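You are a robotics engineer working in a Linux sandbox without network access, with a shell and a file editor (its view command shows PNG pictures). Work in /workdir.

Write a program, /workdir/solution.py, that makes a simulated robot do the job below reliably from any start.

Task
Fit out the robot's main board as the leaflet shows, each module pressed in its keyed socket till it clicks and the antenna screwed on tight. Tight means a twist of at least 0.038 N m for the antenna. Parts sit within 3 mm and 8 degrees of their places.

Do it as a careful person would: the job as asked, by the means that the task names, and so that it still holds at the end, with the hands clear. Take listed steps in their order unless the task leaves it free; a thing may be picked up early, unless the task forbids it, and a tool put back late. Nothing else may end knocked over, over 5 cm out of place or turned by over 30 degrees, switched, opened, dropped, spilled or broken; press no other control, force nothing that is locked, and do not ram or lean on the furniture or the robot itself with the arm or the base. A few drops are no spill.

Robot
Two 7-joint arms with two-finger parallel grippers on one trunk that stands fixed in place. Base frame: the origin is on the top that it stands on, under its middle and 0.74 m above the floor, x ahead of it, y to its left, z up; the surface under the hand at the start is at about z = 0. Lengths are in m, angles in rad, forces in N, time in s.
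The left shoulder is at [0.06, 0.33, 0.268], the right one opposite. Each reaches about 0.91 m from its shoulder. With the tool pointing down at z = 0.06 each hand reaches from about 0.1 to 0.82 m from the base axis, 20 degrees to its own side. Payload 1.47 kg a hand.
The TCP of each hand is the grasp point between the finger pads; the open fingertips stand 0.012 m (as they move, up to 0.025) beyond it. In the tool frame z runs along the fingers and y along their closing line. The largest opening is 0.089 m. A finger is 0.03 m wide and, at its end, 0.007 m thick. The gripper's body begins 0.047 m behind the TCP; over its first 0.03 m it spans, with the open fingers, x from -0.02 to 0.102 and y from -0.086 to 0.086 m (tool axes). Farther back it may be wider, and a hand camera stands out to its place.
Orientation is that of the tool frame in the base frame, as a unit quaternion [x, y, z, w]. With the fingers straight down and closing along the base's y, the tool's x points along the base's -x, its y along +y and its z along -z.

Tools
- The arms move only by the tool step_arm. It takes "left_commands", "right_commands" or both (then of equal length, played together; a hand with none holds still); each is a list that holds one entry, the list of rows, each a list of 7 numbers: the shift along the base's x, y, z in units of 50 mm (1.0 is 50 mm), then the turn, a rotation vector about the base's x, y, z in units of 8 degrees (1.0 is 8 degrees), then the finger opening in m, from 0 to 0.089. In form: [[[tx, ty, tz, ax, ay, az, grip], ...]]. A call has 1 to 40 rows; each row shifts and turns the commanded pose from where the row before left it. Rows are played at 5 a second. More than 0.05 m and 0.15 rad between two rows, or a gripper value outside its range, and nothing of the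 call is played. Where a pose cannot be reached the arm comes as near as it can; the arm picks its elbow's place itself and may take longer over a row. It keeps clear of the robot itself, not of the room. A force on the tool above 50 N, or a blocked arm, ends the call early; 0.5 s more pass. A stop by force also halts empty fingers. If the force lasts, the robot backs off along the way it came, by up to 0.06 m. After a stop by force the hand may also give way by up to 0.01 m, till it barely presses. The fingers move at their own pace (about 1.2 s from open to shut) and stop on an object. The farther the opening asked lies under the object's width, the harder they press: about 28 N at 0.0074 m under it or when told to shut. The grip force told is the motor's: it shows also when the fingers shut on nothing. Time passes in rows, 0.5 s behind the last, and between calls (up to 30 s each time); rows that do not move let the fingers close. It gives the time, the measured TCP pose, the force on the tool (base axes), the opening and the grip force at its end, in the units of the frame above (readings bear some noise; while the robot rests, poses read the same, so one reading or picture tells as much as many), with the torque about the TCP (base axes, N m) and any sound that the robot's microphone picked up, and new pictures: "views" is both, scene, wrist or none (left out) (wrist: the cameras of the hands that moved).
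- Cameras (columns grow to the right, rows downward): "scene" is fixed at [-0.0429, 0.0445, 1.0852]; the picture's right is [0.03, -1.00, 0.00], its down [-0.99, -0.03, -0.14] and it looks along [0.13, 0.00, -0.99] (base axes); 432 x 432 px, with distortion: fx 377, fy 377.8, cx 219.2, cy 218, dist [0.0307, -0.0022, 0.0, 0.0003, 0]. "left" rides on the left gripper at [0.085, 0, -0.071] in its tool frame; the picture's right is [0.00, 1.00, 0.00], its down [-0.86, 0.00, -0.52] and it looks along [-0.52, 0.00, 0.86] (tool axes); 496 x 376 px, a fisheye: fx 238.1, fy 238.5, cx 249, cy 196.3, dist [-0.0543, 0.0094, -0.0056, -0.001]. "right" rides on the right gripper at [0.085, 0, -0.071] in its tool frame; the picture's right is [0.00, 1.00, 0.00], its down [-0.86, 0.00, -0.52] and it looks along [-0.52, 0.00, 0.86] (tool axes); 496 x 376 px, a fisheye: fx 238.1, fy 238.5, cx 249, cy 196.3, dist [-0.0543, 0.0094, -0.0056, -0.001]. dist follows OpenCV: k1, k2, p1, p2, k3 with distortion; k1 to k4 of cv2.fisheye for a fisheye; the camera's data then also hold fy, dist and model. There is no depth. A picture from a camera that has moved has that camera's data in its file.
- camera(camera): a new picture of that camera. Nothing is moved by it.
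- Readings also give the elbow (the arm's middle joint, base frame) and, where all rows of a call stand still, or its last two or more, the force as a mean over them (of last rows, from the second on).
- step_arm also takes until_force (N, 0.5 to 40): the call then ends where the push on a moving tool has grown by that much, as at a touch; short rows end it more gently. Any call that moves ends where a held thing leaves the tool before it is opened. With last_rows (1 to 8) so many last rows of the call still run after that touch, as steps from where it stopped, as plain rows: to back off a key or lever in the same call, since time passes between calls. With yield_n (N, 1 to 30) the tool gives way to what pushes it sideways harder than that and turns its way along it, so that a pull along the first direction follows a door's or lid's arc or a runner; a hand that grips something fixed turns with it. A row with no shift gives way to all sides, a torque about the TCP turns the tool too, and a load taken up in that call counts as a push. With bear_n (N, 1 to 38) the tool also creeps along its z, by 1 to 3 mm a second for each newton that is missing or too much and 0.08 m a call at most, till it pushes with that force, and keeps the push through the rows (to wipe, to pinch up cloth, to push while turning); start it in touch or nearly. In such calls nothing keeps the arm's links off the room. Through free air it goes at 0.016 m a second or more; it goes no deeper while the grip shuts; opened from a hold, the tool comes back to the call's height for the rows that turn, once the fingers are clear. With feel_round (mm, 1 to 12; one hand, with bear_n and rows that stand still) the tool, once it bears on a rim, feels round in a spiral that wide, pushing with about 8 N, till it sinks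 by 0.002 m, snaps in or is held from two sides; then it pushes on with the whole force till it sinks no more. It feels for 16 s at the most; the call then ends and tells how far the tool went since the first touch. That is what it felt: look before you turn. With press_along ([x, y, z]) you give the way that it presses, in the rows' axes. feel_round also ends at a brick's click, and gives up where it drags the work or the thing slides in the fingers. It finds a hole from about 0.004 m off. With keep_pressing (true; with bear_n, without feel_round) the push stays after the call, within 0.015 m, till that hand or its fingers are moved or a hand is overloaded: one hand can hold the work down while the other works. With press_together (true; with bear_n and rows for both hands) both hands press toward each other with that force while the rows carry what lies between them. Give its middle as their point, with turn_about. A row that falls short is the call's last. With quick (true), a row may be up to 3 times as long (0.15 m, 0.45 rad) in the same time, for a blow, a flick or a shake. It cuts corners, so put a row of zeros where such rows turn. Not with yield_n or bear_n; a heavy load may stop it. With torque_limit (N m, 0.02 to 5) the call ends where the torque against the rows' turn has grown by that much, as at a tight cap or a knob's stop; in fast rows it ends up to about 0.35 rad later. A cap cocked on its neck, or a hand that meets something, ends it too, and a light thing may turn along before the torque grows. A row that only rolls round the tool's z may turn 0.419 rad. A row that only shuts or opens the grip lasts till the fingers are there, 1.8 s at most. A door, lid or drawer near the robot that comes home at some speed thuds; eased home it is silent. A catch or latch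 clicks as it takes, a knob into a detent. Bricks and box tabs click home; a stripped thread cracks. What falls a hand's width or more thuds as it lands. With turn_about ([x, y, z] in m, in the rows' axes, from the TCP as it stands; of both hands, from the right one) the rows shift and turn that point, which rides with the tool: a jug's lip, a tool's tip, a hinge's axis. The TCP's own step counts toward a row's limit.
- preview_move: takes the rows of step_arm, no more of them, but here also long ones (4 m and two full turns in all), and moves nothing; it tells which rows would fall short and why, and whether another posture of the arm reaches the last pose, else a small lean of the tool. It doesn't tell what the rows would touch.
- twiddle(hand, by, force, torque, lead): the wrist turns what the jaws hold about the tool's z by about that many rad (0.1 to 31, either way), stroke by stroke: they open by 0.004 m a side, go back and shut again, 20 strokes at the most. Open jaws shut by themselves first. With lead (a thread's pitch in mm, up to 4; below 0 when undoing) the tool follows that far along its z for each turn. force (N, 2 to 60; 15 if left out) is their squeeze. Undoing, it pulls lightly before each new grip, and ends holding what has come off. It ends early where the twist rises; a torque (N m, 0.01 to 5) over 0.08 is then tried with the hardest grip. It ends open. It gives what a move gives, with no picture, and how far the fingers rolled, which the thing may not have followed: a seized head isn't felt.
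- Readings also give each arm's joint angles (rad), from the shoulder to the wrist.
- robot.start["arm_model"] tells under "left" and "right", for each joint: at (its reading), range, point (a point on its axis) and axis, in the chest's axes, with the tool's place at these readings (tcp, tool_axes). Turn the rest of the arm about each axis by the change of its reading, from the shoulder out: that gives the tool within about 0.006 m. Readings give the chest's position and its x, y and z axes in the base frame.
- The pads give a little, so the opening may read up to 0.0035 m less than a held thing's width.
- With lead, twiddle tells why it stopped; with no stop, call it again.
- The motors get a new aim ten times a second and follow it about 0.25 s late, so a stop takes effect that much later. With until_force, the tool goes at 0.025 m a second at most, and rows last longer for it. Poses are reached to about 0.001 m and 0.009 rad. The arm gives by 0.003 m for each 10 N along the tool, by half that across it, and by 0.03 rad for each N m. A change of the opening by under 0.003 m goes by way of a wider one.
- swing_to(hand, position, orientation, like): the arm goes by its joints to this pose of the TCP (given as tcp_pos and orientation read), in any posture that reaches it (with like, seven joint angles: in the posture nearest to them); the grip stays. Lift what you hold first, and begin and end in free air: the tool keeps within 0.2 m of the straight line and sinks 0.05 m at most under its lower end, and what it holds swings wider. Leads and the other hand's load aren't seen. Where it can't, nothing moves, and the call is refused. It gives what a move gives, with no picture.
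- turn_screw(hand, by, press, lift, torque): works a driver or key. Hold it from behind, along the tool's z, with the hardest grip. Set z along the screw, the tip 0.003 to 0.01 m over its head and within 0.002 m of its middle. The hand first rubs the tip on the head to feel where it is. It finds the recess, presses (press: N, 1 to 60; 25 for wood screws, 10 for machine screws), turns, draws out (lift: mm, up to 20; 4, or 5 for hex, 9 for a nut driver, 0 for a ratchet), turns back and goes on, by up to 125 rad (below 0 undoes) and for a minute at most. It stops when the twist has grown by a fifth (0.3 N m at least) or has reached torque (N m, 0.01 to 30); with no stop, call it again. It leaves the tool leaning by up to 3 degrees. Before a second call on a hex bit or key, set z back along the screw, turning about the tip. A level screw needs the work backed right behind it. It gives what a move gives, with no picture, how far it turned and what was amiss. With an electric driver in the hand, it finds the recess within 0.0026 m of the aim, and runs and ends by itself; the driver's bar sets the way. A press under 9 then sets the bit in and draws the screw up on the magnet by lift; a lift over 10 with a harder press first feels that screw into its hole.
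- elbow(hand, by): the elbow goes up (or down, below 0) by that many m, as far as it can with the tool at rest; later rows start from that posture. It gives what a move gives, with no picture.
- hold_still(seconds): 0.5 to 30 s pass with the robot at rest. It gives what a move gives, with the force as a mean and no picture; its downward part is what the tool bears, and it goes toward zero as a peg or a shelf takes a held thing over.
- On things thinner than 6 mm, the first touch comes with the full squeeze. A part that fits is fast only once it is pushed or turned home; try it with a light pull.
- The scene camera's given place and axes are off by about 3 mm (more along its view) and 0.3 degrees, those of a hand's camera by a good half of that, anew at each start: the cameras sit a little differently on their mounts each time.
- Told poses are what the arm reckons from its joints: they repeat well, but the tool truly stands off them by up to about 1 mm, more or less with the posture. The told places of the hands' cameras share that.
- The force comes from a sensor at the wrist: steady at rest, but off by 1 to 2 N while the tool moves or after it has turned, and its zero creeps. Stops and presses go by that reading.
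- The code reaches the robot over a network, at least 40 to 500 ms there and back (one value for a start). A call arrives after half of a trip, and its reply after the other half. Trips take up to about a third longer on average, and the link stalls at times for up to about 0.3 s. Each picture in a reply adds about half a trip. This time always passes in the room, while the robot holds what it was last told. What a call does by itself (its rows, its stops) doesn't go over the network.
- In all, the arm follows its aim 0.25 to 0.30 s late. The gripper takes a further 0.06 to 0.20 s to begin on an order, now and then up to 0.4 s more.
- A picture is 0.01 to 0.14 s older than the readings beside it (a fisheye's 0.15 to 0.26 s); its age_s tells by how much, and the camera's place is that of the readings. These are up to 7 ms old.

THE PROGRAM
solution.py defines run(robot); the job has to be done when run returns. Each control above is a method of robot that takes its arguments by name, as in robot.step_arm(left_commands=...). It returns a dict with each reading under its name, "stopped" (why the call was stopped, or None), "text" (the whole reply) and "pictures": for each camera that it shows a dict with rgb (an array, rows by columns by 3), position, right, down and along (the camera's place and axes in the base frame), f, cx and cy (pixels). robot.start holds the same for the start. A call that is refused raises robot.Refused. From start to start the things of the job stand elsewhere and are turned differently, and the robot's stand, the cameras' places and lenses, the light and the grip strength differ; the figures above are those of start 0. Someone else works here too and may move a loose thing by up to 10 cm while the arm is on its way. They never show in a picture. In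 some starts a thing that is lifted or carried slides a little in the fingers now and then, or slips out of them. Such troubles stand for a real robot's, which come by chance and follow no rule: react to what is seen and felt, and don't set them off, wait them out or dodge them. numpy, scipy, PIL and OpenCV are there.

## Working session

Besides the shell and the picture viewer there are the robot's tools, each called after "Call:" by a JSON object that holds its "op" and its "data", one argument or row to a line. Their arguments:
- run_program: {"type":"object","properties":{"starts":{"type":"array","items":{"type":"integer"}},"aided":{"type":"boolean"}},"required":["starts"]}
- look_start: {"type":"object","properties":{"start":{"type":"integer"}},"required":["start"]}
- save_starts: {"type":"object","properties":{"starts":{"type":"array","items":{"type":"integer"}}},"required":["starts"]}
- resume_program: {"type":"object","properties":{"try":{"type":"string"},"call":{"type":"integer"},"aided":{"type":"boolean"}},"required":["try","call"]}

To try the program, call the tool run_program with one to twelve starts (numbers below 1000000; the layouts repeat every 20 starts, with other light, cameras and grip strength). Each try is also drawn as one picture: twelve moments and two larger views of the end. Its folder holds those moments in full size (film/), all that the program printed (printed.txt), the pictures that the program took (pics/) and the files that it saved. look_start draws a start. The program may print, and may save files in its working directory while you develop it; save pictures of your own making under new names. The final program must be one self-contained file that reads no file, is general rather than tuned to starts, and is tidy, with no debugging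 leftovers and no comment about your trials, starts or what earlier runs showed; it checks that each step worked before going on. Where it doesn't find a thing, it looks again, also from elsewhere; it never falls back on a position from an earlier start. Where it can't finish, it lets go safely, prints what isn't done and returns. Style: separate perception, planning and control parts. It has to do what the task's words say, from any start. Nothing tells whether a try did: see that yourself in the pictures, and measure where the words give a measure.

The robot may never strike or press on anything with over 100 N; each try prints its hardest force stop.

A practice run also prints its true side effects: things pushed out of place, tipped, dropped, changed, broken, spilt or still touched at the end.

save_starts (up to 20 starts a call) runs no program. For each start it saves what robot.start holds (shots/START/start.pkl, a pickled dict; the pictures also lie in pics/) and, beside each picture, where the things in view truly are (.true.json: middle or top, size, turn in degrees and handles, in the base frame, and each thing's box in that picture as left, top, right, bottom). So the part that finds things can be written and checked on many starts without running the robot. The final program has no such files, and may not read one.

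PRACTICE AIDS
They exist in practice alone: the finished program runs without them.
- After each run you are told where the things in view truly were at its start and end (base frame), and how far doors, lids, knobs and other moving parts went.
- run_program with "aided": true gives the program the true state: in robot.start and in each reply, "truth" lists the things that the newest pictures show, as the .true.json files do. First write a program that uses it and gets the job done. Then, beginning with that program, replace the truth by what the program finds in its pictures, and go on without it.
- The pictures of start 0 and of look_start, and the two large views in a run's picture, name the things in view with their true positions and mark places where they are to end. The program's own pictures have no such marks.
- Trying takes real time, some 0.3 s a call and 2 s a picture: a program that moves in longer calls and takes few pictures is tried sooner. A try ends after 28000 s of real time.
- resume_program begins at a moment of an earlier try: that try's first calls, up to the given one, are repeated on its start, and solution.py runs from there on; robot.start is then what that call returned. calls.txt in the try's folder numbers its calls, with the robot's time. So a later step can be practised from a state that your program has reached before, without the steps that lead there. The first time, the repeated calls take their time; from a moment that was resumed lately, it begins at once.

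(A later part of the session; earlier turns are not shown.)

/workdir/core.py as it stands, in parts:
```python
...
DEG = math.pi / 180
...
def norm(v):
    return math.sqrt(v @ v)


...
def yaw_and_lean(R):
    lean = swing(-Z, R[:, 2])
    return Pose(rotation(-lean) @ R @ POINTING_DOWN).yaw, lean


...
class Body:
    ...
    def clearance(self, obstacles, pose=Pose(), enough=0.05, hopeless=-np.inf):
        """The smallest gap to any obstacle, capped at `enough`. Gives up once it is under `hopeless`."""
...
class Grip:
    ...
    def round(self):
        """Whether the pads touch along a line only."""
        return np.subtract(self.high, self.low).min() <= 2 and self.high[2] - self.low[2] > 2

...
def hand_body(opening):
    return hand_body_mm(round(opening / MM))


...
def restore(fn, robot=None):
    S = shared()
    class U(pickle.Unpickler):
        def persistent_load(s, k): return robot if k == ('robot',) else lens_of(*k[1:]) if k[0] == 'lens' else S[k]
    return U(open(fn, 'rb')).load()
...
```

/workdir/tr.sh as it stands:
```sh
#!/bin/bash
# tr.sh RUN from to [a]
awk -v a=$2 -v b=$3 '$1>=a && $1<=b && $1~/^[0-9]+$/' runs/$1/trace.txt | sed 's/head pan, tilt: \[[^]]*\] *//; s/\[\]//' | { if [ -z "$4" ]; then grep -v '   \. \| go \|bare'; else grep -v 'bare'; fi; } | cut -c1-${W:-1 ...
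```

Call:
{"op": "run_program", "data": {
  "starts": [22,33,34,36,37,18,19,20],
  "aided": true
}}

```text
start 22: the program ran to its end; ended at 1288 s after 455 calls; force stops 0; side effects: none; picture: runs/038_start22/film.png
truly, at the start (base frame, m): processor board middle [0.324, -0.277, 0.015], turned 178.0 degrees; fuse middle [0.109, 0.19, 0.004], turned -97.0 degrees; fuse middle [0.168, 0.112, 0.014], turned 154.0 degrees; relay middle [0.173, -0.406, 0.014], turned -113.0 degrees; capacitor middle [0.026, -0.248, 0.023], turned -25.0 degrees; capacitor middle [0.354, -0.128, 0.023], turned -73.0 degrees; driver card middle [0.228, 0.12, 0.011], turned 84.0 degrees; driver card middle [0.352, 0.355, 0.021], turned 170.0 degrees; driver card middle [0.084, 0.005, 0.021], turned 37.0 degrees; driver card middle [0.081, 0.166, 0.021], turned -136.0 degrees; radio module middle [0.218, -0.413, 0.013], turned -167.0 degrees; antenna middle [0.202, -0.299, 0.038], turned -90.0 degrees; leaflet middle [0.495, 0.014, 0.133], turned -91.0 degrees
truly, at the end (base frame, m): processor board middle [0.234, 0.0, 0.04], turned -90.0 degrees; fuse middle [0.17, 0.036, 0.041], turned 89.0 degrees; fuse middle [0.17, 0.0, 0.041], turned -91.0 degrees; relay middle [0.172, -0.036, 0.041], turned -90.0 degrees; capacitor middle [0.294, -0.024, 0.05], turned -91.0 degrees; capacitor middle [0.294, 0.024, 0.05], turned -89.0 degrees; driver card middle [0.205, 0.063, 0.048], turned -89.0 degrees; driver card middle [0.205, -0.063, 0.048], turned -90.0 degrees; driver card middle [0.254, -0.064, 0.048], turned -89.0 degrees; driver card middle [0.255, 0.063, 0.048], turned -90.0 degrees; radio module middle [0.242, 0.0, 0.06], turned -92.0 degrees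; antenna middle [0.242, 0.001, 0.095], turned 159.0 degrees
The gyro module is in its place.
The processor board is in its place.
Setback: the right arm was stopped on its way (out of reach).
The relay is in its place.
The fuse is in its place.
The fuse is in its place.
The capacitor is in its place.
The capacitor is in its place.
The driver card is in its place.
The driver card is in its place.
The driver card is in its place.
The driver card is in its place.
The radio module is in its place.
The antenna is in its place.
The main board is fitted out.
sim 1288 real 1549 cpu 148 calls 455

start 33: the program ran to its end; ended at 1282 s after 637 calls; force stops 0; side effects: none; picture: runs/038_start33/film.png
truly, at the start (base frame, m): gyro module middle [0.404, 0.054, 0.008], turned -106.0 degrees; processor board middle [0.476, -0.359, 0.013], turned 2.0 degrees; fuse middle [0.074, 0.11, 0.014], turned -1.0 degrees; fuse middle [0.408, 0.22, 0.014], turned 26.0 degrees; relay middle [0.097, -0.422, 0.014], turned 65.0 degrees; capacitor middle [0.28, -0.459, 0.023], turned -31.0 degrees; capacitor middle [0.153, -0.361, 0.012], turned 81.0 degrees; driver card middle [0.148, 0.136, 0.021], turned -44.0 degrees; driver card middle [0.42, 0.001, 0.021], turned 3.0 degrees; driver card middle [0.403, -0.076, 0.021], turned 44.0 degrees; driver card middle [0.313, 0.025, 0.008], turned 90.0 degrees; radio module middle [0.408, -0.305, 0.013], turned 163.0 degrees; antenna middle [0.252, -0.399, 0.038], turned -90.0 degrees; leaflet middle [0.574, -0.069, 0.133], turned -100.0 degrees
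truly, at the end (base frame, m): processor board middle [0.284, -0.1, 0.04], turned -90.0 degrees; fuse middle [0.22, -0.1, 0.04], turned 90.0 degrees; fuse middle [0.22, -0.064, 0.04], turned 90.0 degrees; relay middle [0.222, -0.136, 0.041], turned -89.0 degrees; capacitor middle [0.344, -0.076, 0.05], turned -89.0 degrees; capacitor middle [0.344, -0.124, 0.05], turned -89.0 degrees; driver card middle [0.254, -0.165, 0.048], turned -89.0 degrees; driver card middle [0.305, -0.165, 0.049], turned -89.0 degrees; driver card middle [0.305, -0.036, 0.047], turned -90.0 degrees; driver card middle [0.255, -0.037, 0.048], turned -90.0 degrees; radio module middle [0.292, -0.1, 0.06], turned -92.0 degrees; antenna middle [0.292, -0.1, 0.094], turned 9.0 degrees
The gyro module is in its place.
The processor board is in its place.
The relay is in its place.
The fuse is in its place.
The fuse is in its place.
The capacitor is in its place.
Setback: the fingers met something on their way to the capacitor.
Setback: the fingers shut to 34 mm on the capacitor, not as planned.
Setback: the fingers shut to 28 mm on the capacitor, not as planned.
Setback: the fingers shut to 28 mm on the capacitor, not as planned.
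Setback: the fingers shut to 28 mm on the capacitor, not as planned.
Setback: the fingers shut to 32 mm on the capacitor, not as planned.
The capacitor is in its place.
The driver card is in its place.
The driver card is in its place.
The driver card is in its place.
The driver card is in its place.
The radio module is in its place.
The antenna is in its place.
The main board is fitted out.
sim 1282 real 1596 cpu 164 calls 637

start 34: the program ran to its end; ended at 1416 s after 520 calls; force stops 0; side effects: none; picture: runs/038_start34/film.png
truly, at the start (base frame, m): gyro module middle [0.195, 0.366, 0.008], turned -176.0 degrees; processor board middle [0.132, -0.223, 0.013], turned -95.0 degrees; fuse middle [0.234, 0.477, 0.005], turned 51.0 degrees; fuse middle [0.205, 0.255, 0.014], turned 3.0 degrees; relay middle [0.314, 0.022, 0.013], turned -172.0 degrees; capacitor middle [0.217, -0.005, 0.012], turned 76.0 degrees; capacitor middle [0.211, -0.154, 0.012], turned 83.0 degrees; driver card middle [0.437, 0.43, 0.006], turned 128.0 degrees; driver card middle [0.267, 0.268, 0.021], turned 105.0 degrees; driver card middle [0.462, 0.274, 0.021], turned 175.0 degrees; driver card middle [0.195, 0.496, 0.021], turned -39.0 degrees; radio module middle [0.452, 0.054, 0.013], turned 113.0 degrees; antenna middle [0.302, -0.149, 0.038], turned -90.0 degrees; leaflet middle [0.628, 0.099, 0.133], turned -104.0 degrees
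truly, at the end (base frame, m): processor board middle [0.334, 0.15, 0.04], turned -90.0 degrees; fuse middle [0.27, 0.186, 0.041], turned -90.0 degrees; fuse middle [0.27, 0.15, 0.04], turned 90.0 degrees; relay middle [0.272, 0.114, 0.041], turned -93.0 degrees; capacitor middle [0.394, 0.126, 0.05], turned -88.0 degrees; capacitor middle [0.394, 0.174, 0.05], turned -90.0 degrees; driver card middle [0.306, 0.087, 0.048], turned -90.0 degrees; driver card middle [0.305, 0.213, 0.048], turned -90.0 degrees; driver card middle [0.355, 0.086, 0.048], turned -90.0 degrees; driver card middle [0.355, 0.213, 0.048], turned -90.0 degrees; radio module middle [0.342, 0.15, 0.06], turned -92.0 degrees; antenna middle [0.342, 0.151, 0.095], turned -106.0 degrees
Setback: something nearby has moved.
The gyro module is in its place.
Setback: the processor board has slid in the fingers.
The processor board is in its place.
The relay is in its place.
The fuse is in its place.
The fuse is in its place.
Setback: something nearby has moved.
The capacitor is in its place.
Setback: the capacitor has slipped out of the fingers.
The capacitor is in its place.
The driver card is in its place.
The driver card is in its place.
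Setback: the driver card has slid in the fingers.
The driver card is in its place.
The driver card is in its place.
The radio module is in its place.
Setback: the antenna is not as it was seen before.
The antenna is in its place.
The main board is fitted out.
sim 1416 real 1655 cpu 160 calls 520

start 36: the program ran to its end; ended at 1914 s after 729 calls; force stops 0; side effects: none; picture: runs/038_start36/film.png
truly, at the start (base frame, m): gyro module middle [0.324, 0.164, 0.008], turned 120.0 degrees; processor board middle [0.043, -0.583, 0.013], turned -39.0 degrees; fuse middle [-0.04, -0.124, 0.014], turned -30.0 degrees; fuse middle [0.326, -0.137, 0.014], turned -11.0 degrees; relay middle [0.127, -0.49, 0.011], turned -31.0 degrees; capacitor middle [0.138, -0.392, 0.014], turned 58.0 degrees; capacitor middle [0.34, -0.628, 0.023], turned -164.0 degrees; driver card middle [0.154, -0.124, 0.008], turned 90.0 degrees; driver card middle [0.357, -0.08, 0.021], turned 134.0 degrees; driver card middle [0.456, -0.036, 0.021], turned -109.0 degrees; driver card middle [0.21, -0.372, 0.008], turned 90.0 degrees; radio module middle [0.311, -0.63, 0.011], turned 0.0 degrees; antenna middle [0.202, -0.549, 0.038], turned -90.0 degrees; leaflet middle [0.505, -0.296, 0.133], turned -92.0 degrees
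truly, at the end (base frame, m): processor board middle [0.234, -0.25, 0.04], turned -90.0 degrees; fuse middle [0.17, -0.214, 0.04], turned -91.0 degrees; fuse middle [0.17, -0.25, 0.04], turned -91.0 degrees; relay middle [0.172, -0.286, 0.041], turned -91.0 degrees; capacitor middle [0.294, -0.274, 0.05], turned -93.0 degrees; capacitor middle [0.294, -0.226, 0.05], turned -89.0 degrees; driver card middle [0.256, -0.314, 0.048], turned -90.0 degrees; driver card middle [0.205, -0.185, 0.048], turned -90.0 degrees; driver card middle [0.255, -0.186, 0.047], turned -90.0 degrees; driver card middle [0.205, -0.313, 0.047], turned -90.0 degrees; radio module middle [0.242, -0.25, 0.06], turned -93.0 degrees; antenna middle [0.242, -0.25, 0.095], turned 50.0 degrees
The gyro module is in its place.
The processor board is in its place.
The relay is in its place.
The fuse is in its place.
The fuse is in its place.
The capacitor is in its place.
The capacitor is in its place.
Setback: the driver card has slipped out of the fingers.
The driver card is in its place.
The driver card is in its place.
Setback: the driver card has slipped out of the fingers.
The driver card is in its place.
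Setback: something is in the way where the driver card was to be put down.
The driver card is in its place.
The radio module is in its place.
The antenna is in its place.
Setback: the left arm was stopped on its way (out of reach).
Setback: the left arm was stopped on its way (out of reach).
The main board is fitted out.
sim 1914 real 2483 cpu 342 calls 729

start 37: the program ran to its end; ended at 889 s after 335 calls; force stops 0; side effects: none; picture: runs/038_start37/film.png
truly, at the start (base frame, m): gyro module middle [0.446, 0.187, 0.008], turned -127.0 degrees; processor board middle [0.088, -0.144, 0.013], turned -95.0 degrees; fuse middle [0.457, 0.293, 0.014], turned -19.0 degrees; fuse middle [0.197, 0.386, 0.014], turned -4.0 degrees; relay middle [0.463, -0.19, 0.014], turned -54.0 degrees; capacitor middle [0.44, 0.005, 0.023], turned 9.0 degrees; capacitor middle [0.455, 0.053, 0.023], turned -114.0 degrees; driver card middle [0.521, 0.383, 0.021], turned 24.0 degrees; driver card middle [0.287, 0.514, 0.006], turned -129.0 degrees; driver card middle [0.179, 0.217, 0.021], turned 133.0 degrees; driver card middle [0.466, 0.54, 0.021], turned 26.0 degrees; radio module middle [0.219, 0.012, 0.013], turned 48.0 degrees; antenna middle [0.302, -0.149, 0.038], turned -90.0 degrees; leaflet middle [0.609, 0.092, 0.133], turned -92.0 degrees
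truly, at the end (base frame, m): processor board middle [0.334, 0.15, 0.04], turned -90.0 degrees; fuse middle [0.27, 0.15, 0.04], turned 90.0 degrees; fuse middle [0.27, 0.186, 0.04], turned -89.0 degrees; relay middle [0.272, 0.114, 0.041], turned -90.0 degrees; capacitor middle [0.394, 0.174, 0.05], turned -89.0 degrees; capacitor middle [0.394, 0.126, 0.05], turned -89.0 degrees; driver card middle [0.305, 0.213, 0.048], turned -90.0 degrees; driver card middle [0.305, 0.087, 0.047], turned -90.0 degrees; driver card middle [0.355, 0.214, 0.047], turned -90.0 degrees; driver card middle [0.355, 0.086, 0.047], turned -90.0 degrees; radio module middle [0.342, 0.15, 0.06], turned -93.0 degrees; antenna middle [0.342, 0.15, 0.095], turned -29.0 degrees
The gyro module is in its place.
The processor board is in its place.
The relay is in its place.
The fuse is in its place.
The fuse is in its place.
The capacitor is in its place.
The capacitor is in its place.
The driver card is in its place.
The driver card is in its place.
The driver card is in its place.
The driver card is in its place.
The radio module is in its place.
The antenna is in its place.
The main board is fitted out.
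sim 889 real 1094 cpu 101 calls 335

start 18: the program ran to its end; ended at 875 s after 296 calls; force stops 0; side effects: none; picture: runs/038_start18/film.png
truly, at the start (base frame, m): gyro module middle [0.342, -0.188, 0.012], turned 83.0 degrees; processor board middle [0.23, -0.239, 0.015], turned -32.0 degrees; fuse middle [0.188, 0.047, 0.014], turned 160.0 degrees; fuse middle [0.452, 0.169, 0.014], turned 144.0 degrees; relay middle [0.329, -0.429, 0.014], turned 30.0 degrees; capacitor middle [0.455, -0.305, 0.012], turned 3.0 degrees; capacitor middle [0.459, -0.22, 0.023], turned 60.0 degrees; driver card middle [0.112, 0.207, 0.021], turned 4.0 degrees; driver card middle [0.468, 0.337, 0.021], turned -16.0 degrees; driver card middle [0.472, -0.067, 0.021], turned -3.0 degrees; driver card middle [0.213, 0.325, 0.021], turned 130.0 degrees; radio module middle [0.158, -0.077, 0.013], turned -65.0 degrees; antenna middle [0.302, -0.349, 0.038], turned -90.0 degrees; leaflet middle [0.612, -0.019, 0.133], turned -93.0 degrees
truly, at the end (base frame, m): relay middle [0.272, -0.086, 0.041], turned -90.0 degrees; driver card middle [0.306, -0.114, 0.049], turned -90.0 degrees; antenna middle [0.343, -0.05, 0.094], turned -147.0 degrees
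The gyro module is in its place.
The processor board is in its place.
The relay is in its place.
The fuse is in its place.
The fuse is in its place.
The capacitor is in its place.
The capacitor is in its place.
The driver card is in its place.
The driver card is in its place.
The driver card is in its place.
The driver card is in its place.
The radio module is in its place.
The antenna is in its place.
The main board is fitted out.
sim 875 real 1080 cpu 86 calls 296

start 19: the program ran to its end; ended at 1042 s after 349 calls; force stops 0; side effects: none; picture: runs/038_start19/film.png
truly, at the start (base frame, m): gyro module middle [0.281, 0.384, 0.008], turned -96.0 degrees; processor board middle [0.144, -0.124, 0.013], turned 156.0 degrees; fuse middle [0.413, 0.173, 0.014], turned 27.0 degrees; fuse middle [0.397, 0.094, 0.014], turned -50.0 degrees; relay middle [0.455, -0.344, 0.014], turned -19.0 degrees; capacitor middle [0.423, -0.289, 0.023], turned 52.0 degrees; capacitor middle [0.202, -0.392, 0.012], turned 100.0 degrees; driver card middle [0.428, 0.317, 0.021], turned 89.0 degrees; driver card middle [0.37, 0.248, 0.023], turned 92.0 degrees; driver card middle [0.419, -0.062, 0.021], turned -175.0 degrees; driver card middle [0.085, 0.078, 0.021], turned 43.0 degrees; radio module middle [0.402, -0.196, 0.013], turned -9.0 degrees; antenna middle [0.252, -0.299, 0.038], turned -90.0 degrees; leaflet middle [0.577, 0.061, 0.133], turned -79.0 degrees
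truly, at the end (base frame, m): processor board middle [0.284, 0.0, 0.04], turned -90.0 degrees; fuse middle [0.22, 0.036, 0.04], turned -90.0 degrees; fuse middle [0.22, 0.0, 0.04], turned -90.0 degrees; relay middle [0.222, -0.036, 0.041], turned -89.0 degrees; capacitor middle [0.344, 0.024, 0.05], turned -89.0 degrees; capacitor middle [0.344, -0.024, 0.05], turned -91.0 degrees; driver card middle [0.255, -0.064, 0.047], turned -90.0 degrees; driver card middle [0.255, 0.064, 0.047], turned -90.0 degrees; driver card middle [0.305, 0.064, 0.047], turned -90.0 degrees; driver card middle [0.305, -0.064, 0.048], turned -90.0 degrees; radio module middle [0.292, 0.0, 0.06], turned -93.0 degrees; antenna middle [0.292, 0.0, 0.094], turned 115.0 degrees
The gyro module is in its place.
The processor board is in its place.
Setback: the relay has slipped out of the fingers.
The relay is in its place.
The fuse is in its place.
The fuse is in its place.
The capacitor is in its place.
The capacitor is in its place.
The driver card is in its place.
The driver card is in its place.
Setback: the driver card has slid in the fingers.
The driver card is in its place.
The driver card is in its place.
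The radio module is in its place.
The antenna is in its place.
The main board is fitted out.
sim 1042 real 1214 cpu 87 calls 349

start 20: the program ran to its end; ended at 1050 s after 366 calls; force stops 0; side effects: none; picture: runs/038_start20/film.png
truly, at the start (base frame, m): gyro module middle [0.034, 0.186, 0.008], turned -126.0 degrees; processor board middle [0.23, -0.395, 0.013], turned -40.0 degrees; fuse middle [0.076, 0.093, 0.014], turned 81.0 degrees; fuse middle [0.418, 0.024, 0.014], turned -80.0 degrees; relay middle [0.119, -0.186, 0.014], turned -47.0 degrees; capacitor middle [0.411, -0.085, 0.023], turned -95.0 degrees; capacitor middle [0.12, -0.033, 0.023], turned -165.0 degrees; driver card middle [0.151, 0.139, 0.021], turned -119.0 degrees; driver card middle [0.289, 0.334, 0.025], turned 107.0 degrees; driver card middle [0.289, 0.123, 0.008], turned -90.0 degrees; driver card middle [0.381, 0.114, 0.021], turned 87.0 degrees; radio module middle [0.254, -0.116, 0.014], turned -44.0 degrees; antenna middle [0.252, -0.299, 0.038], turned -90.0 degrees; leaflet middle [0.548, 0.122, 0.133], turned -87.0 degrees
truly, at the end (base frame, m): processor board middle [0.284, 0.0, 0.04], turned -90.0 degrees; fuse middle [0.22, 0.036, 0.04], turned 89.0 degrees; fuse middle [0.22, 0.0, 0.04], turned -90.0 degrees; relay middle [0.222, -0.036, 0.041], turned -92.0 degrees; capacitor middle [0.344, -0.024, 0.05], turned -88.0 degrees; capacitor middle [0.344, 0.024, 0.05], turned -90.0 degrees; driver card middle [0.304, 0.064, 0.048], turned -90.0 degrees; driver card middle [0.255, 0.064, 0.047], turned -90.0 degrees; driver card middle [0.255, -0.064, 0.047], turned -90.0 degrees; driver card middle [0.305, -0.064, 0.047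], turned -90.0 degrees; radio module middle [0.292, 0.0, 0.06], turned -93.0 degrees; antenna middle [0.292, 0.0, 0.094], turned -117.0 degrees
The gyro module is in its place.
Setback: the processor board is not as it was seen before.
The processor board is in its place.
The relay is in its place.
The fuse is in its place.
The fuse is in its place.
The capacitor is in its place.
The capacitor is in its place.
The driver card is in its place.
The driver card is in its place.
The driver card is in its place.
The driver card is in its place.
The radio module is in its place.
The antenna is in its place.
The main board is fitted out.
sim 1050 real 1284 cpu 114 calls 366
```

View /workdir/runs/038_start18/film.png

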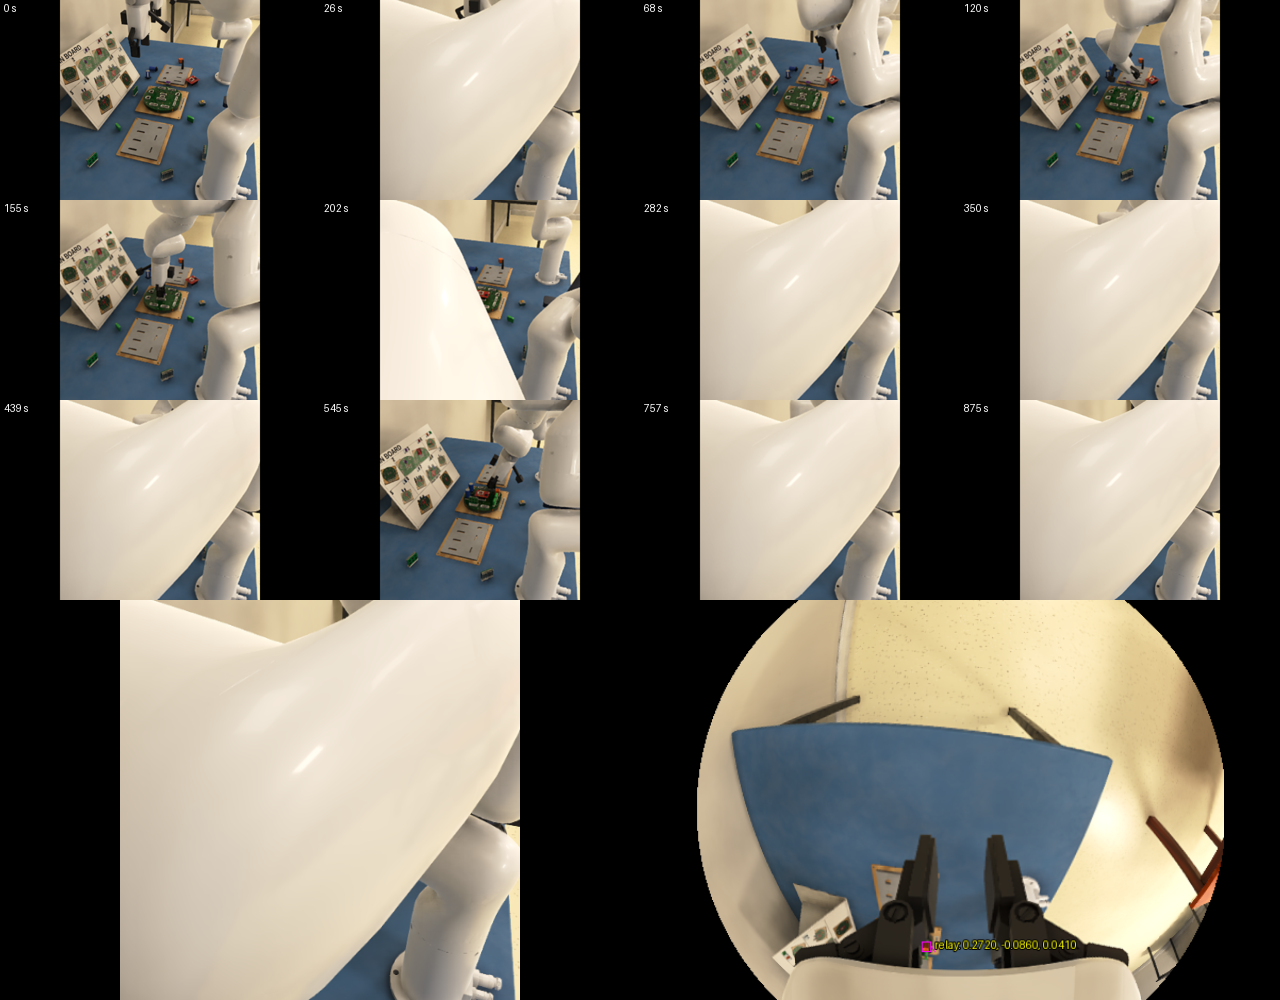

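```bash
cd /workdir; n=$(grep 'met something' runs/038_start33/trace.txt | head -1 | awk '{print $1}'); W=165 ./tr.sh 038_start33 $((n-30)) $((n+130)) | grep -v 'ROUND\|held firm' | head -60
```

```text
 185  415.6 PICK capacitor right moves 3 axis 0 tilt 37 opening 0.0366 tcp [ 0.1627 -0.3616  0.0346]
 199  425.3 PICK capacitor right moves 3 axis 0 tilt 48 opening 0.0316 tcp [ 0.1652 -0.3559  0.0344]
 210  434.8 PICK capacitor left moves 3 axis 0 tilt 35 opening 0.0276 tcp [ 0.1614 -0.3552  0.035 ]
 212  442.9 sight capacitor False (mm -0.1 -1.0 0.5 deg 0.0 -0.0 -0.0) at 0.152 -0.361 0.012 tilt 93 TRUE-EST(0.7 0.3 -0.1 tilt 92 yaw -46.9)
 215  448.7 SETBACK the fingers met something on their way to the capacitor
 227  476.3 PICK capacitor right moves 3 axis 0 tilt 42 opening 0.0366 tcp [ 0.1644 -0.3628  0.0336]
 229  482.2 sight capacitor False (mm -0.3 0.5 -0.5 deg -0.0 0.0 -0.0) at 0.152 -0.361 0.012 tilt 93 TRUE-EST(-0.1 -1.2 0.4 tilt 92 yaw -45.9)
 230  485.7 sight capacitor False (mm 0.0 -0.3 0.1 deg -0.0 -0.0 -0.1) at 0.152 -0.361 0.012 tilt 93 TRUE-EST(-0.1 -0.9 0.3 tilt 92 yaw -45.7)
 233  489.9 SETBACK the fingers shut to 34 mm on the capacitor, not as planned
 237  499.8 examine capacitor q 5.0 lead 2025 [False False] at 0.152 -0.361 0.012 tilt 93 TRUE-EST(0.2 -0.9 0.4 tilt 92 yaw -47.5)
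 239  499.8 PICK capacitor right moves 3 axis 0 tilt 37 opening 0.0366 tcp [ 0.1621 -0.3622  0.0346]
 247  509.8 PICK capacitor right moves 3 axis 0 tilt 48 opening 0.0316 tcp [ 0.1645 -0.3566  0.0344]
 249  513.2 sight capacitor False (mm -0.2 -0.2 0.0 deg 0.0 -0.0 0.2) at 0.152 -0.361 0.012 tilt 93 TRUE-EST(0.4 -0.8 0.4 tilt 92 yaw -47.6)
 250  516.3 sight capacitor False (mm -0.7 0.3 -0.0 deg 0.0 -0.0 0.1) at 0.151 -0.361 0.012 tilt 93 TRUE-EST(0.1 -4.1 0.4 tilt 92 yaw -47.7)
 253  520.5 SETBACK the fingers shut to 28 mm on the capacitor, not as planned
 268  533.6 examine capacitor q 5.0 lead 1975 [False False] at 0.150 -0.363 0.012 tilt 93 TRUE-EST(0.7 -1.8 0.2 tilt 92 yaw -46.3)
 271  541.5 PICK capacitor right moves 3 axis 0 tilt 42 opening 0.0366 tcp [ 0.1625 -0.3646  0.0333]
 290  553.4 PICK capacitor left moves 3 axis 0 tilt 35 opening 0.0316 tcp [ 0.1593 -0.3581  0.0352]
 292  561.5 sight capacitor False (mm -0.1 -1.4 0.4 deg 0.0 0.0 -0.1) at 0.150 -0.365 0.012 tilt 93 TRUE-EST(0.7 -0.4 -0.2 tilt 92 yaw -46.2)
 293  565.0 sight capacitor False (mm 0.2 -0.6 0.6 deg 0.0 0.0 -0.4) at 0.150 -0.365 0.013 tilt 93 TRUE-EST(-0.5 0.2 -0.8 tilt 92 yaw -46.8)
 296  569.2 SETBACK the fingers shut to 28 mm on the capacitor, not as planned
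 325  599.4 examine capacitor q 4.7 lead 1621 [False False] at 0.151 -0.367 0.013 tilt 93 TRUE-EST(-0.1 1.2 -1.0 tilt 92 yaw -47.5)
 328  607.7 PICK capacitor right moves 3 axis 0 tilt 42 opening 0.0366 tcp [ 0.1632 -0.3681  0.0345]
```

```bash
cd /workdir; for r in 22 36; do for n in $(grep 'out of reach' runs/038_start$r/trace.txt | grep step_arm | awk '{print $1}'); do echo == $r; W=330 ./tr.sh 038_start$r $((n-3)) $((n+3)) a | grep -v 'held\|sight'; done; done | head -60; W=165 ./tr.sh 038_start33 328 420 | grep -v 'ROUND\|held firm' | head -24
```

```text
== 22
 105  267.1    . step_arm r 10  [ 156.1 -523.4   58.3] w 0.0888 PIC 
 105  267.1 go right [ 0.156  -0.5222  0.0586] legs [8] twist 0.23
 107  272.4    . step_arm r 21  [ 157.4 -408.8   91.4] w 0.0888 PIC [right hand out of reach, approached as far as the arm can: row 19 (row 19: the arm would meet the robot's body; short by 0.018 m and 0.0 rad)]
 108  274.1    . step_arm r 3  [ 157.9 -408.1  110.5] w 0.0888  
 108  274.1 SETBACK the right arm was stopped on its way (out of reach)
 108  274.1 ROUND relay real 391 cpu 61
 109  276.1    . swing_to r   [ 158.1 -407.9  110.4] w 0.0888  
== 36
 658 1827.0    . twiddle l  {'by': 6.283185307179586} [ 243.  -249.4   97.7] w 0.0199  [fingers rolled: 5.48 strokes: 4 stopped: the twist at the wrist rose to the torque asked for]
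 659 1839.1    . twiddle l  {'by': 6.283185307179586} [ 243.  -249.4   97.5] w 0.0213  [fingers rolled: 0.017 strokes: 2 stopped: the twist at the wrist rose to the torque asked for]
 660 1840.3    . step_arm l 2  [ 242.9 -249.4   97.4] w 0.0253  
 661 1841.9    . step_arm l 7  [ 243.2 -249.9  131. ] w 0.0253 PIC [left hand out of reach, approached as far as the arm can: row 4 (row 4: the arm would meet the other arm; short by 0.012 m and 0.0 rad)]
 661 1841.9 SETBACK the left arm was stopped on its way (out of reach)
 661 1841.9 ROUND None real 2406 cpu 339
 662 1841.9    . preview_move l 1  [0] w None  [left hand would fall short: row 1 (row 1: the arm would meet the other arm; short by 0.07 m and 0.0 rad; no clear posture reaches the last pose from here; it does with the tool turned by [-0.262, 0.017, 0.0] rad about the base axe]
 663 1841.9    . preview_move l 1  [0] w None  [left hand would fall short: row 1 (row 1: the arm would meet the other arm; short by 0.07 m and 0.0 rad; no clear posture reaches the last pose from here; it does with the tool turned by [-0.262, 0.017, 0.0] rad about the base axe]
 664 1841.9    . preview_move l 2  [0] w None  [left hand would fall short: row 1, 2 (row 1: the arm would meet the other arm; short by 0.044 m and 0.0 rad; no clear posture reaches the last pose from here; it does with the tool turned by [-0.262, 0.017, 0.0] rad about the base]
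== 36
 694 1852.6    . preview_move l 15  [0] w None  [left hand would fall short: row 1 (row 1: the arm would meet the other arm; short by 0.017 m and 0.0 rad; another posture of the arm reaches the last pose)]
 695 1852.6    . preview_move l 16  [0] w None  [left hand would fall short: row 14, 15 (row 14: the arm would meet the other arm; short by 0.03 m and 0.0 rad; another posture of the arm reaches the last pose)]
 697 1856.2    . step_arm l 34  [ 242.9 -249.5  131.6] w 0.0253 PIC [left hand out of reach, approached as far as the arm can: row 1 (row 1: the arm would meet the other arm; short by 0.017 m and 0.0 rad)]
 698 1857.5    . step_arm l 2  [ 243.2 -249.5  130.5] w 0.0253  
 698 1857.5 SETBACK the left arm was stopped on its way (out of reach)
 698 1857.5 ROUND None real 2429 cpu 340
 699 1857.5    . preview_move l 2  [0] w None  [left hand would fall short: row 1, 2 (row 1: the arm would meet the other arm; short by 0.044 m and 0.0 rad; no clear posture reaches the last pose from here; it does with the tool turned by [-0.262, 0.017, 0.0] rad about the base]
 700 1857.5    . preview_move l 4  [0] w None  [left hand would fall short: row 1, 2, 4 (row 1: the arm would meet the other arm; short by 0.044 m and 0.0 rad; no clear posture reaches the last pose from here; it does with the tool turned by [-0.262, 0.017, 0.0] rad about the b]
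 328  607.7 PICK capacitor right moves 3 axis 0 tilt 42 opening 0.0366 tcp [ 0.1632 -0.3681  0.0345]
 347  616.6 PICK capacitor left moves 3 axis 0 tilt 35 opening 0.0366 tcp [ 0.1598 -0.3617  0.0364]
 349  626.9 sight capacitor False (mm -0.5 0.7 -0.5 deg 0.0 0.0 0.3) at 0.151 -0.366 0.013 tilt 93 TRUE-EST(0.4 0.5 -0.5 tilt 92 yaw -47.8)
 350  630.5 sight capacitor False (mm 0.0 -0.1 0.3 deg 0.0 -0.0 0.1) at 0.151 -0.367 0.013 tilt 93 TRUE-EST(0.4 0.6 -0.8 tilt 92 yaw -47.9)
 353  634.9 SETBACK the fingers shut to 28 mm on the capacitor, not as planned
 382  662.3 examine capacitor q 4.7 lead 1475 [False False] at 0.151 -0.369 0.013 tilt 93 TRUE-EST(-0.3 0.6 -1.1 tilt 92 yaw -46.4)
 384  662.3 PICK capacitor right moves 3 axis 0 tilt 42 opening 0.0366 tcp [ 0.1635 -0.3692  0.0346]
 403  677.6 PICK capacitor left moves 3 axis 0 tilt 39 opening 0.0316 tcp [ 0.1619 -0.3633  0.0353]
 405  686.9 sight capacitor False (mm -0.4 0.5 -1.0 deg 0.0 0.0 0.0) at 0.151 -0.368 0.012 tilt 93 TRUE-EST(0.1 0.1 -0.1 tilt 92 yaw -46.4)
 406  690.5 sight capacitor False (mm 0.2 0.5 0.9 deg -0.0 -0.0 0.1) at 0.151 -0.368 0.013 tilt 93 TRUE-EST(-8.1 1.6 0.1 tilt 93 yaw -45.5)
 409  695.2 SETBACK the fingers shut to 32 mm on the capacitor, not as planned
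```

```bash
cd /workdir; python3 - <<'E'
from core import *
import glob
for s in (18,33):
    job,_,T=restore(sorted(glob.glob('runs/038_start%d/ck_*'%s))[-1])
    L={}
    for k,t in T.items():
        if norm((np.array(t['centre'])-job.world.bench.p)[:2])<0.09 and t['centre'][2]<0.1: L[(t['name'],k[1][:2])]=t
    print(s,[(t['name'][:4],np.round(t['centre'],4).tolist()[2],t['tilt']) for t in L.values()])
E
grep -h 'pressed' runs/038_start18/trace.txt | cut -c1-120; n=$(grep 'in the way' runs/038_start36/trace.txt | head -1 | awk '{print $1}'); W=165 ./tr.sh 038_start36 $((n-16)) $((n+12)) | grep -v 'ROUND'
```

```text
18 [('gyro', 0.034, 0), ('proc', 0.04, 0), ('rela', 0.041, 0), ('fuse', 0.04, 0), ('fuse', 0.065, 0), ('fuse', 0.04, 0), ('capa', 0.079, 0), ('capa', 0.05, 0), ('capa', 0.082, 0), ('capa', 0.05, 0), ('driv', 0.047, 2), ('driv', 0.076, 1), ('driv', 0.049, 4), ('driv', 0.075, 1), ('driv', 0.047, 0), ('driv', 0.048, 2), ('radi', 0.06, 4), ('ante', 0.097, 4)]
33 [('gyro', 0.034, 0), ('proc', 0.04, 0), ('rela', 0.041, 1), ('fuse', 0.04, 0), ('fuse', 0.064, 1), ('fuse', 0.04, 2), ('capa', 0.05, 0), ('capa', 0.05, 0), ('driv', 0.08, 1), ('driv', 0.048, 3), ('driv', 0.047, 0), ('driv', 0.08, 0), ('driv', 0.049, 3), ('driv', 0.048, 2), ('radi', 0.06, 1), ('ante', 0.097, 1)]
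  58  155.1 pressed [-0.0133 -0.0475 -1.7212] True F [-1.73, 2.14, 8.38] T [-0.06, 0.03, -0.01]
  73  193.2 pressed [ 0.1194  0.8242 -2.455 ] True F [-1.52, 2.07, 8.9] T [0.02, 0.04, -0.02]
  91  241.6 pressed [-1.4931 -0.2918 -2.4194] True F [-1.99, 0.58, 8.69] T [0.04, -0.05, 0.01]
 109  286.2 pressed [ 1.1049  0.1806 -2.5559] True F [-1.72, -1.63, 8.89] T [0.01, -0.01, -0.01]
 127  328.7 pressed [ 0.6279 -0.4354 -1.0135] True F [-0.93, -1.75, 8.37] T [0.04, -0.02, 0.0]
 142  365.8 pressed [-0.2589 -0.4954 -0.5858] True F [-3.01, -2.24, 8.16] T [0.06, -0.06, 0.02]
 171  430.9 pressed [-0.2629  1.4567 -0.9398] True F [-0.96, -1.72, 7.84] T [0.02, 0.04, 0.01]
 186  471.0 pressed [-0.0692 -0.5466 -1.8742] True F [-0.41, -1.68, 8.33] T [-0.01, -0.04, -0.01]
 210  543.1 pressed [-0.079   4.8672 -2.1283] True F [-0.27, 0.93, 9.14] T [0.01, -0.07, 0.0]
 227  592.4 pressed [ 0.3451  2.2142 -1.7065] True F [-0.67, 1.79, 8.08] T [-0.02, -0.05, 0.0]
 248  645.7 pressed [ 0.4227 -1.7369 -0.5629] True F [0.26, 0.08, 7.71] T [-0.03, 0.04, 0.0]
 263  681.5 pressed [-0.0595 -1.1932 -2.3317] True F [-2.02, 1.8, 8.18] T [0.01, -0.02, 0.01]
 515 1370.1 sits driver card q -0.1 area 1619 (mm -0.7 -0.2 -1.5 deg 1.4 -1.1 0.3) at 0.256 -0.314 0.047 tilt 2 TRUE-EST(0.4 0.2 0.6 tilt 2 yaw -0.2)
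 519 1378.6 examine driver card q 3.8 lead 3290 [False False] at 0.594 0.194 0.020 tilt 90 TRUE-EST(-0.9 0.8 -0.2 tilt 90 yaw -0.3)
 519 1378.6 PICK driver card left moves 3 axis 2 tilt 50 opening 0.0555 tcp [0.5783 0.2119 0.0398]
 521 1388.1 sight driver card False (mm -0.3 -0.3 0.7 deg -0.0 0.0 0.3) at 0.594 0.194 0.021 tilt 90 TRUE-EST(-0.6 1.1 -0.9 tilt 90 yaw -0.6)
 522 1391.9 sight driver card False (mm -0.1 0.4 0.1 deg -0.0 0.0 0.2) at 0.594 0.194 0.021 tilt 90 TRUE-EST(-0.6 0.7 -1.0 tilt 90 yaw -0.8)
 524 1395.9 held firm 6636 slid 5699 area 4892 (mm 0.1 0.2 0.2 deg -0.0 0.0 -0.0) (mm -0.1 0.1 4.7 deg -0.0 -0.0 -0.0)
 524 1395.9 sight_held driver card q 1.3 at 0.594 0.195 0.055 tilt 90 TRUE-EST(0.3 0.5 -1.2 tilt 90 yaw -0.7)
 524 1395.9 DROP driver card seat None tilt 40 part tilt 90 [0.5008 0.14   0.006 ]
 526 1406.2 held firm 15833 slid 15671 area 4749 (mm 0.1 -0.0 0.0 deg 0.0 -0.0 0.0) (mm 0.3 0.0 2.1 deg -0.0 -0.0 0.0)
 526 1406.2 sight_held driver card q 3.3 at 0.479 0.140 0.027 tilt 90 TRUE-EST(1.4 -2.0 -4.8 tilt 83 yaw -12.2)
 527 1408.5 put down at height 6.0 F [-0.3, -0.3, 0.0] T [0.03, -0.03, 0.03]
 528 1410.1 put down at height 6.2 F [0.0, 0.6, 0.2] T [-0.03, 0.01, -0.01]
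 529 1411.7 put down at height 5.9 F [-0.1, -0.4, 0.5] T [0.05, -0.01, 0.0]
 530 1413.2 SETBACK something is in the way where the driver card was to be put down
 530 1413.2 DROP driver card seat None tilt 40 part tilt 90 [0.4008 0.14   0.006 ]
 532 1416.2 held firm 15447 slid 15359 area 4742 (mm 0.2 -0.0 0.1 deg 0.0 -0.0 0.0) (mm 0.2 0.1 2.5 deg -0.0 -0.0 0.0)
 532 1416.2 sight_held driver card q 3.2 at 0.380 0.140 0.026 tilt 90 TRUE-EST(0.8 -1.9 -4.8 tilt 83 yaw -5.5)
 533 1418.5 put down at height 5.9 F [-0.1, -0.4, 0.4] T [0.05, -0.03, 0.02]
 534 1420.0 put down at height 5.6 F [0.2, -0.1, 0.6] T [0.02, 0.01, -0.02]
 535 1421.6 put down at height 5.8 F [0.2, 0.0, 0.5] T [0.05, 0.02, -0.01]
 537 1424.9 after release at 0.380 0.140 0.006 tilt 90 TRUE-EST(1.0 -2.0 0.2 tilt 90 yaw -7.0)
 541 1431.7 examine driver card q 4.0 lead 8249 [False False] at 0.381 0.138 0.005 tilt 90 TRUE-EST(0.0 0.1 0.8 tilt 90 yaw -0.4)
 541 1431.7 PICK driver card left moves 2 axis 1 tilt 45 opening 0.054 tcp [0.362  0.1401 0.0302]
```

```bash
cd /workdir; W=200 ./tr.sh 038_start36 648 730 a | grep -v 'preview_move\|held' | head -50; grep -n 'twiddle' runs/038_start36/calls.txt | head -3 | cut -c1-300; python3 - <<'E'
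from core import *
import glob
for f in sorted(glob.glob('runs/038_start36/ck_*'))[-4:]:
    job,_,T=restore(f); a=job.rig.arms[0]; print(f[-8:],a.tool.p,'yaw %.0f'%(yaw_and_lean(a.tool.R)[0]/DEG),a.joints,'gap',hand_body(a.width).clearance(job.world.shoulders,a.tool,.2), job.rig.arms[1].joints)
E
```

```text
 648 1716.9    . step_arm r 7  [ 240.3 -253.5  159.6] w 0.0268 PIC 
 648 1716.9 sits antenna q 2.4 area 975 (mm 0.9 -1.6 -0.1 deg 0.4 2.4 0.1) at 0.244 -0.250 0.097 tilt 2 TRUE-EST(-0.9 -1.4 -0.3 tilt 2 yaw -10.9)
 648 1716.9 ROUND None real 2262 cpu 338
 650 1721.4    . step_arm r 14  [ 238.  -711.6  330. ] w 0.0268  
 650 1721.4 go right [ 0.2377 -0.7106  0.33  ] legs [13] twist 0.71
 651 1723.2    . swing_to r   [ 238.4 -712.   329.3] w 0.0268  
 653 1733.4    . step_arm l 40  [443.4 264.5 317.1] w 0.0249  
 654 1737.2    . step_arm l 15  [ 241.1 -250.1  158.6] w 0.0249 PIC 
 654 1737.2 go left [ 0.2423 -0.2502  0.1591] legs [11 25 14] twist 0.83
 654 1737.2 sight antenna False (mm 0.6 -0.5 1.4 deg 0.0 0.0 0.0) at 0.243 -0.251 0.099 tilt 0 TRUE-EST(0.1 -0.3 -2.0 tilt 2 yaw -10.8)
 655 1741.7    . step_arm l 17 {'until_force': 7} [ 243.7 -249.9  100.2] w 0.0249 PIC 
 655 1741.7 sight antenna False (mm 0.4 -0.7 0.8 deg -0.0 0.0 0.0) at 0.243 -0.251 0.100 tilt 0 TRUE-EST(-0.3 0.4 -2.8 tilt 2 yaw -10.9)
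 656 1762.5    . twiddle l  {'by': 6.283185307179586} [ 242.9 -249.2   99.9] w 0.0199  [fingers rolled: 6.283 strokes: 3]
 657 1791.2    . twiddle l  {'by': 6.283185307179586} [ 243.  -248.9   99.2] w 0.0196  [fingers rolled: 6.283 strokes: 3]
 658 1827.0    . twiddle l  {'by': 6.283185307179586} [ 243.  -249.4   97.7] w 0.0199  [fingers rolled: 5.48 strokes: 4 stopped: the twist at the wrist rose to the torque asked for]
 659 1839.1    . twiddle l  {'by': 6.283185307179586} [ 243.  -249.4   97.5] w 0.0213  [fingers rolled: 0.017 strokes: 2 stopped: the twist at the wrist rose to the torque asked for]
 660 1840.3    . step_arm l 2  [ 242.9 -249.4   97.4] w 0.0253  
 661 1841.9    . step_arm l 7  [ 243.2 -249.9  131. ] w 0.0253 PIC [left hand out of reach, approached as far as the arm can: row 4 (row 4: the arm would meet the other arm; short by 0.012 m and 0.0 r
 661 1841.9 SETBACK the left arm was stopped on its way (out of reach)
 661 1841.9 ROUND None real 2406 cpu 339
 672 1846.6    . elbow l  {'by': 0.3} [ 243.2 -249.7  131. ] w 0.0253  [left hand out of reach, approached as far as the arm can: row 1]
 688 1852.6    . elbow l  {'by': 0.3} [ 243.1 -249.7  130.7] w 0.0253  [left hand out of reach, approached as far as the arm can: row 1]
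 693 1852.6 go left [ 0.243  -0.2505  0.1917] legs None twist 0.40
 697 1856.2    . step_arm l 34  [ 242.9 -249.5  131.6] w 0.0253 PIC [left hand out of reach, approached as far as the arm can: row 1 (row 1: the arm would meet the other arm; short by 0.017 m and 0.0 
 698 1857.5    . step_arm l 2  [ 243.2 -249.5  130.5] w 0.0253  
 698 1857.5 SETBACK the left arm was stopped on its way (out of reach)
 698 1857.5 ROUND None real 2429 cpu 340
 714 1863.8    . elbow l  {'by': 0.3} [ 243.2 -249.5  130.6] w 0.0253  [left hand out of reach, approached as far as the arm can: row 1]
 719 1863.8 go left [ 0.2431 -0.2503  0.1913] legs None twist 0.40
 721 1871.5    . step_arm l 23  [ 244.1 -249.9  160.8] w 0.0253 PIC 
 721 1871.5 go left [ 0.2432 -0.2514  0.1614] legs [2 16 1] twist 0.05
 721 1871.5 sight antenna False (mm 0.5 -0.3 0.8 deg -0.0 0.0 0.0) at 0.244 -0.252 0.101 tilt 0 TRUE-EST(-1.7 1.7 -5.6 tilt 0 yaw -9.9)
 722 1876.2    . step_arm l 18 {'until_force': 7} [ 243.3 -251.6  101.6] w 0.0253 PIC 
 722 1876.2 sight antenna False (mm 0.4 -1.1 0.5 deg 0.0 -0.0 0.0) at 0.244 -0.253 0.101 tilt 0 TRUE-EST(-2.1 2.8 -6.1 tilt 0 yaw -9.9)
 723 1888.7    . twiddle l  {'by': 6.283185307179586} [ 243.2 -251.8  101.4] w 0.0192  [fingers rolled: 0.017 strokes: 2 stopped: the twist at the wrist rose to the torque asked for]
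 724 1901.1    . twiddle l  {'by': 6.283185307179586} [ 243.2 -251.9  101.2] w 0.0192  [fingers rolled: 0.017 strokes: 2 stopped: the twist at the wrist rose to the torque asked for]
 725 1902.5    . step_arm l 2  [ 243.2 -251.9  101.2] w 0.0253  
 726 1904.7    . step_arm l 7  [ 243.4 -251.9  161.2] w 0.0253 PIC 
 726 1904.7 sits antenna q 1.9 area 686 (mm -0.1 -0.1 -0.0 deg 1.8 0.2 -0.1) at 0.242 -0.251 0.095 tilt 2 TRUE-EST(-0.4 1.0 -0.3 tilt 0 yaw 140.2)
 728 1910.8    . step_arm l 23  [235.9 711.8 328.6] w 0.0253  
 728 1910.8 go left [0.2375 0.7107 0.33  ] legs [22] twist 1.57
 729 1913.7    . swing_to l   [235.5 711.9 328.6] w 0.0253  
652:652 1762.5 s twiddle
653:653 1791.2 s twiddle
654:654 1827.0 s twiddle
0642.pkl [0.2376 0.7116 0.3296] yaw -43 [-1.096 -0.192 -0.037  1.957 -0.007  1.382  1.257] gap 0.2 [-0.817 -0.426 -0.288  2.82   0.038  0.874  0.812]
0648.pkl [0.2376 0.7116 0.3296] yaw -43 [-1.096 -0.192 -0.037  1.957 -0.007  1.382  1.257] gap 0.2 [ 0.298 -0.798  0.094  2.859  0.068  1.26  -0.197]
0661.pkl [ 0.243  -0.2505  0.1317] yaw -4 [ 0.695  0.682  0.747  1.559 -0.504  1.089 -1.644] gap 0.04967963833736429 [-1.122 -0.194 -0.01   1.957 -0.003  1.382 -0.119]
0698.pkl [ 0.2431 -0.2503  0.1313] yaw -4 [ 0.946  0.581  0.401  1.576 -0.253  1.025 -1.789] gap 0.04977605714316587 [-1.122 -0.194 -0.01   1.957 -0.003  1.382 -0.119]
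```

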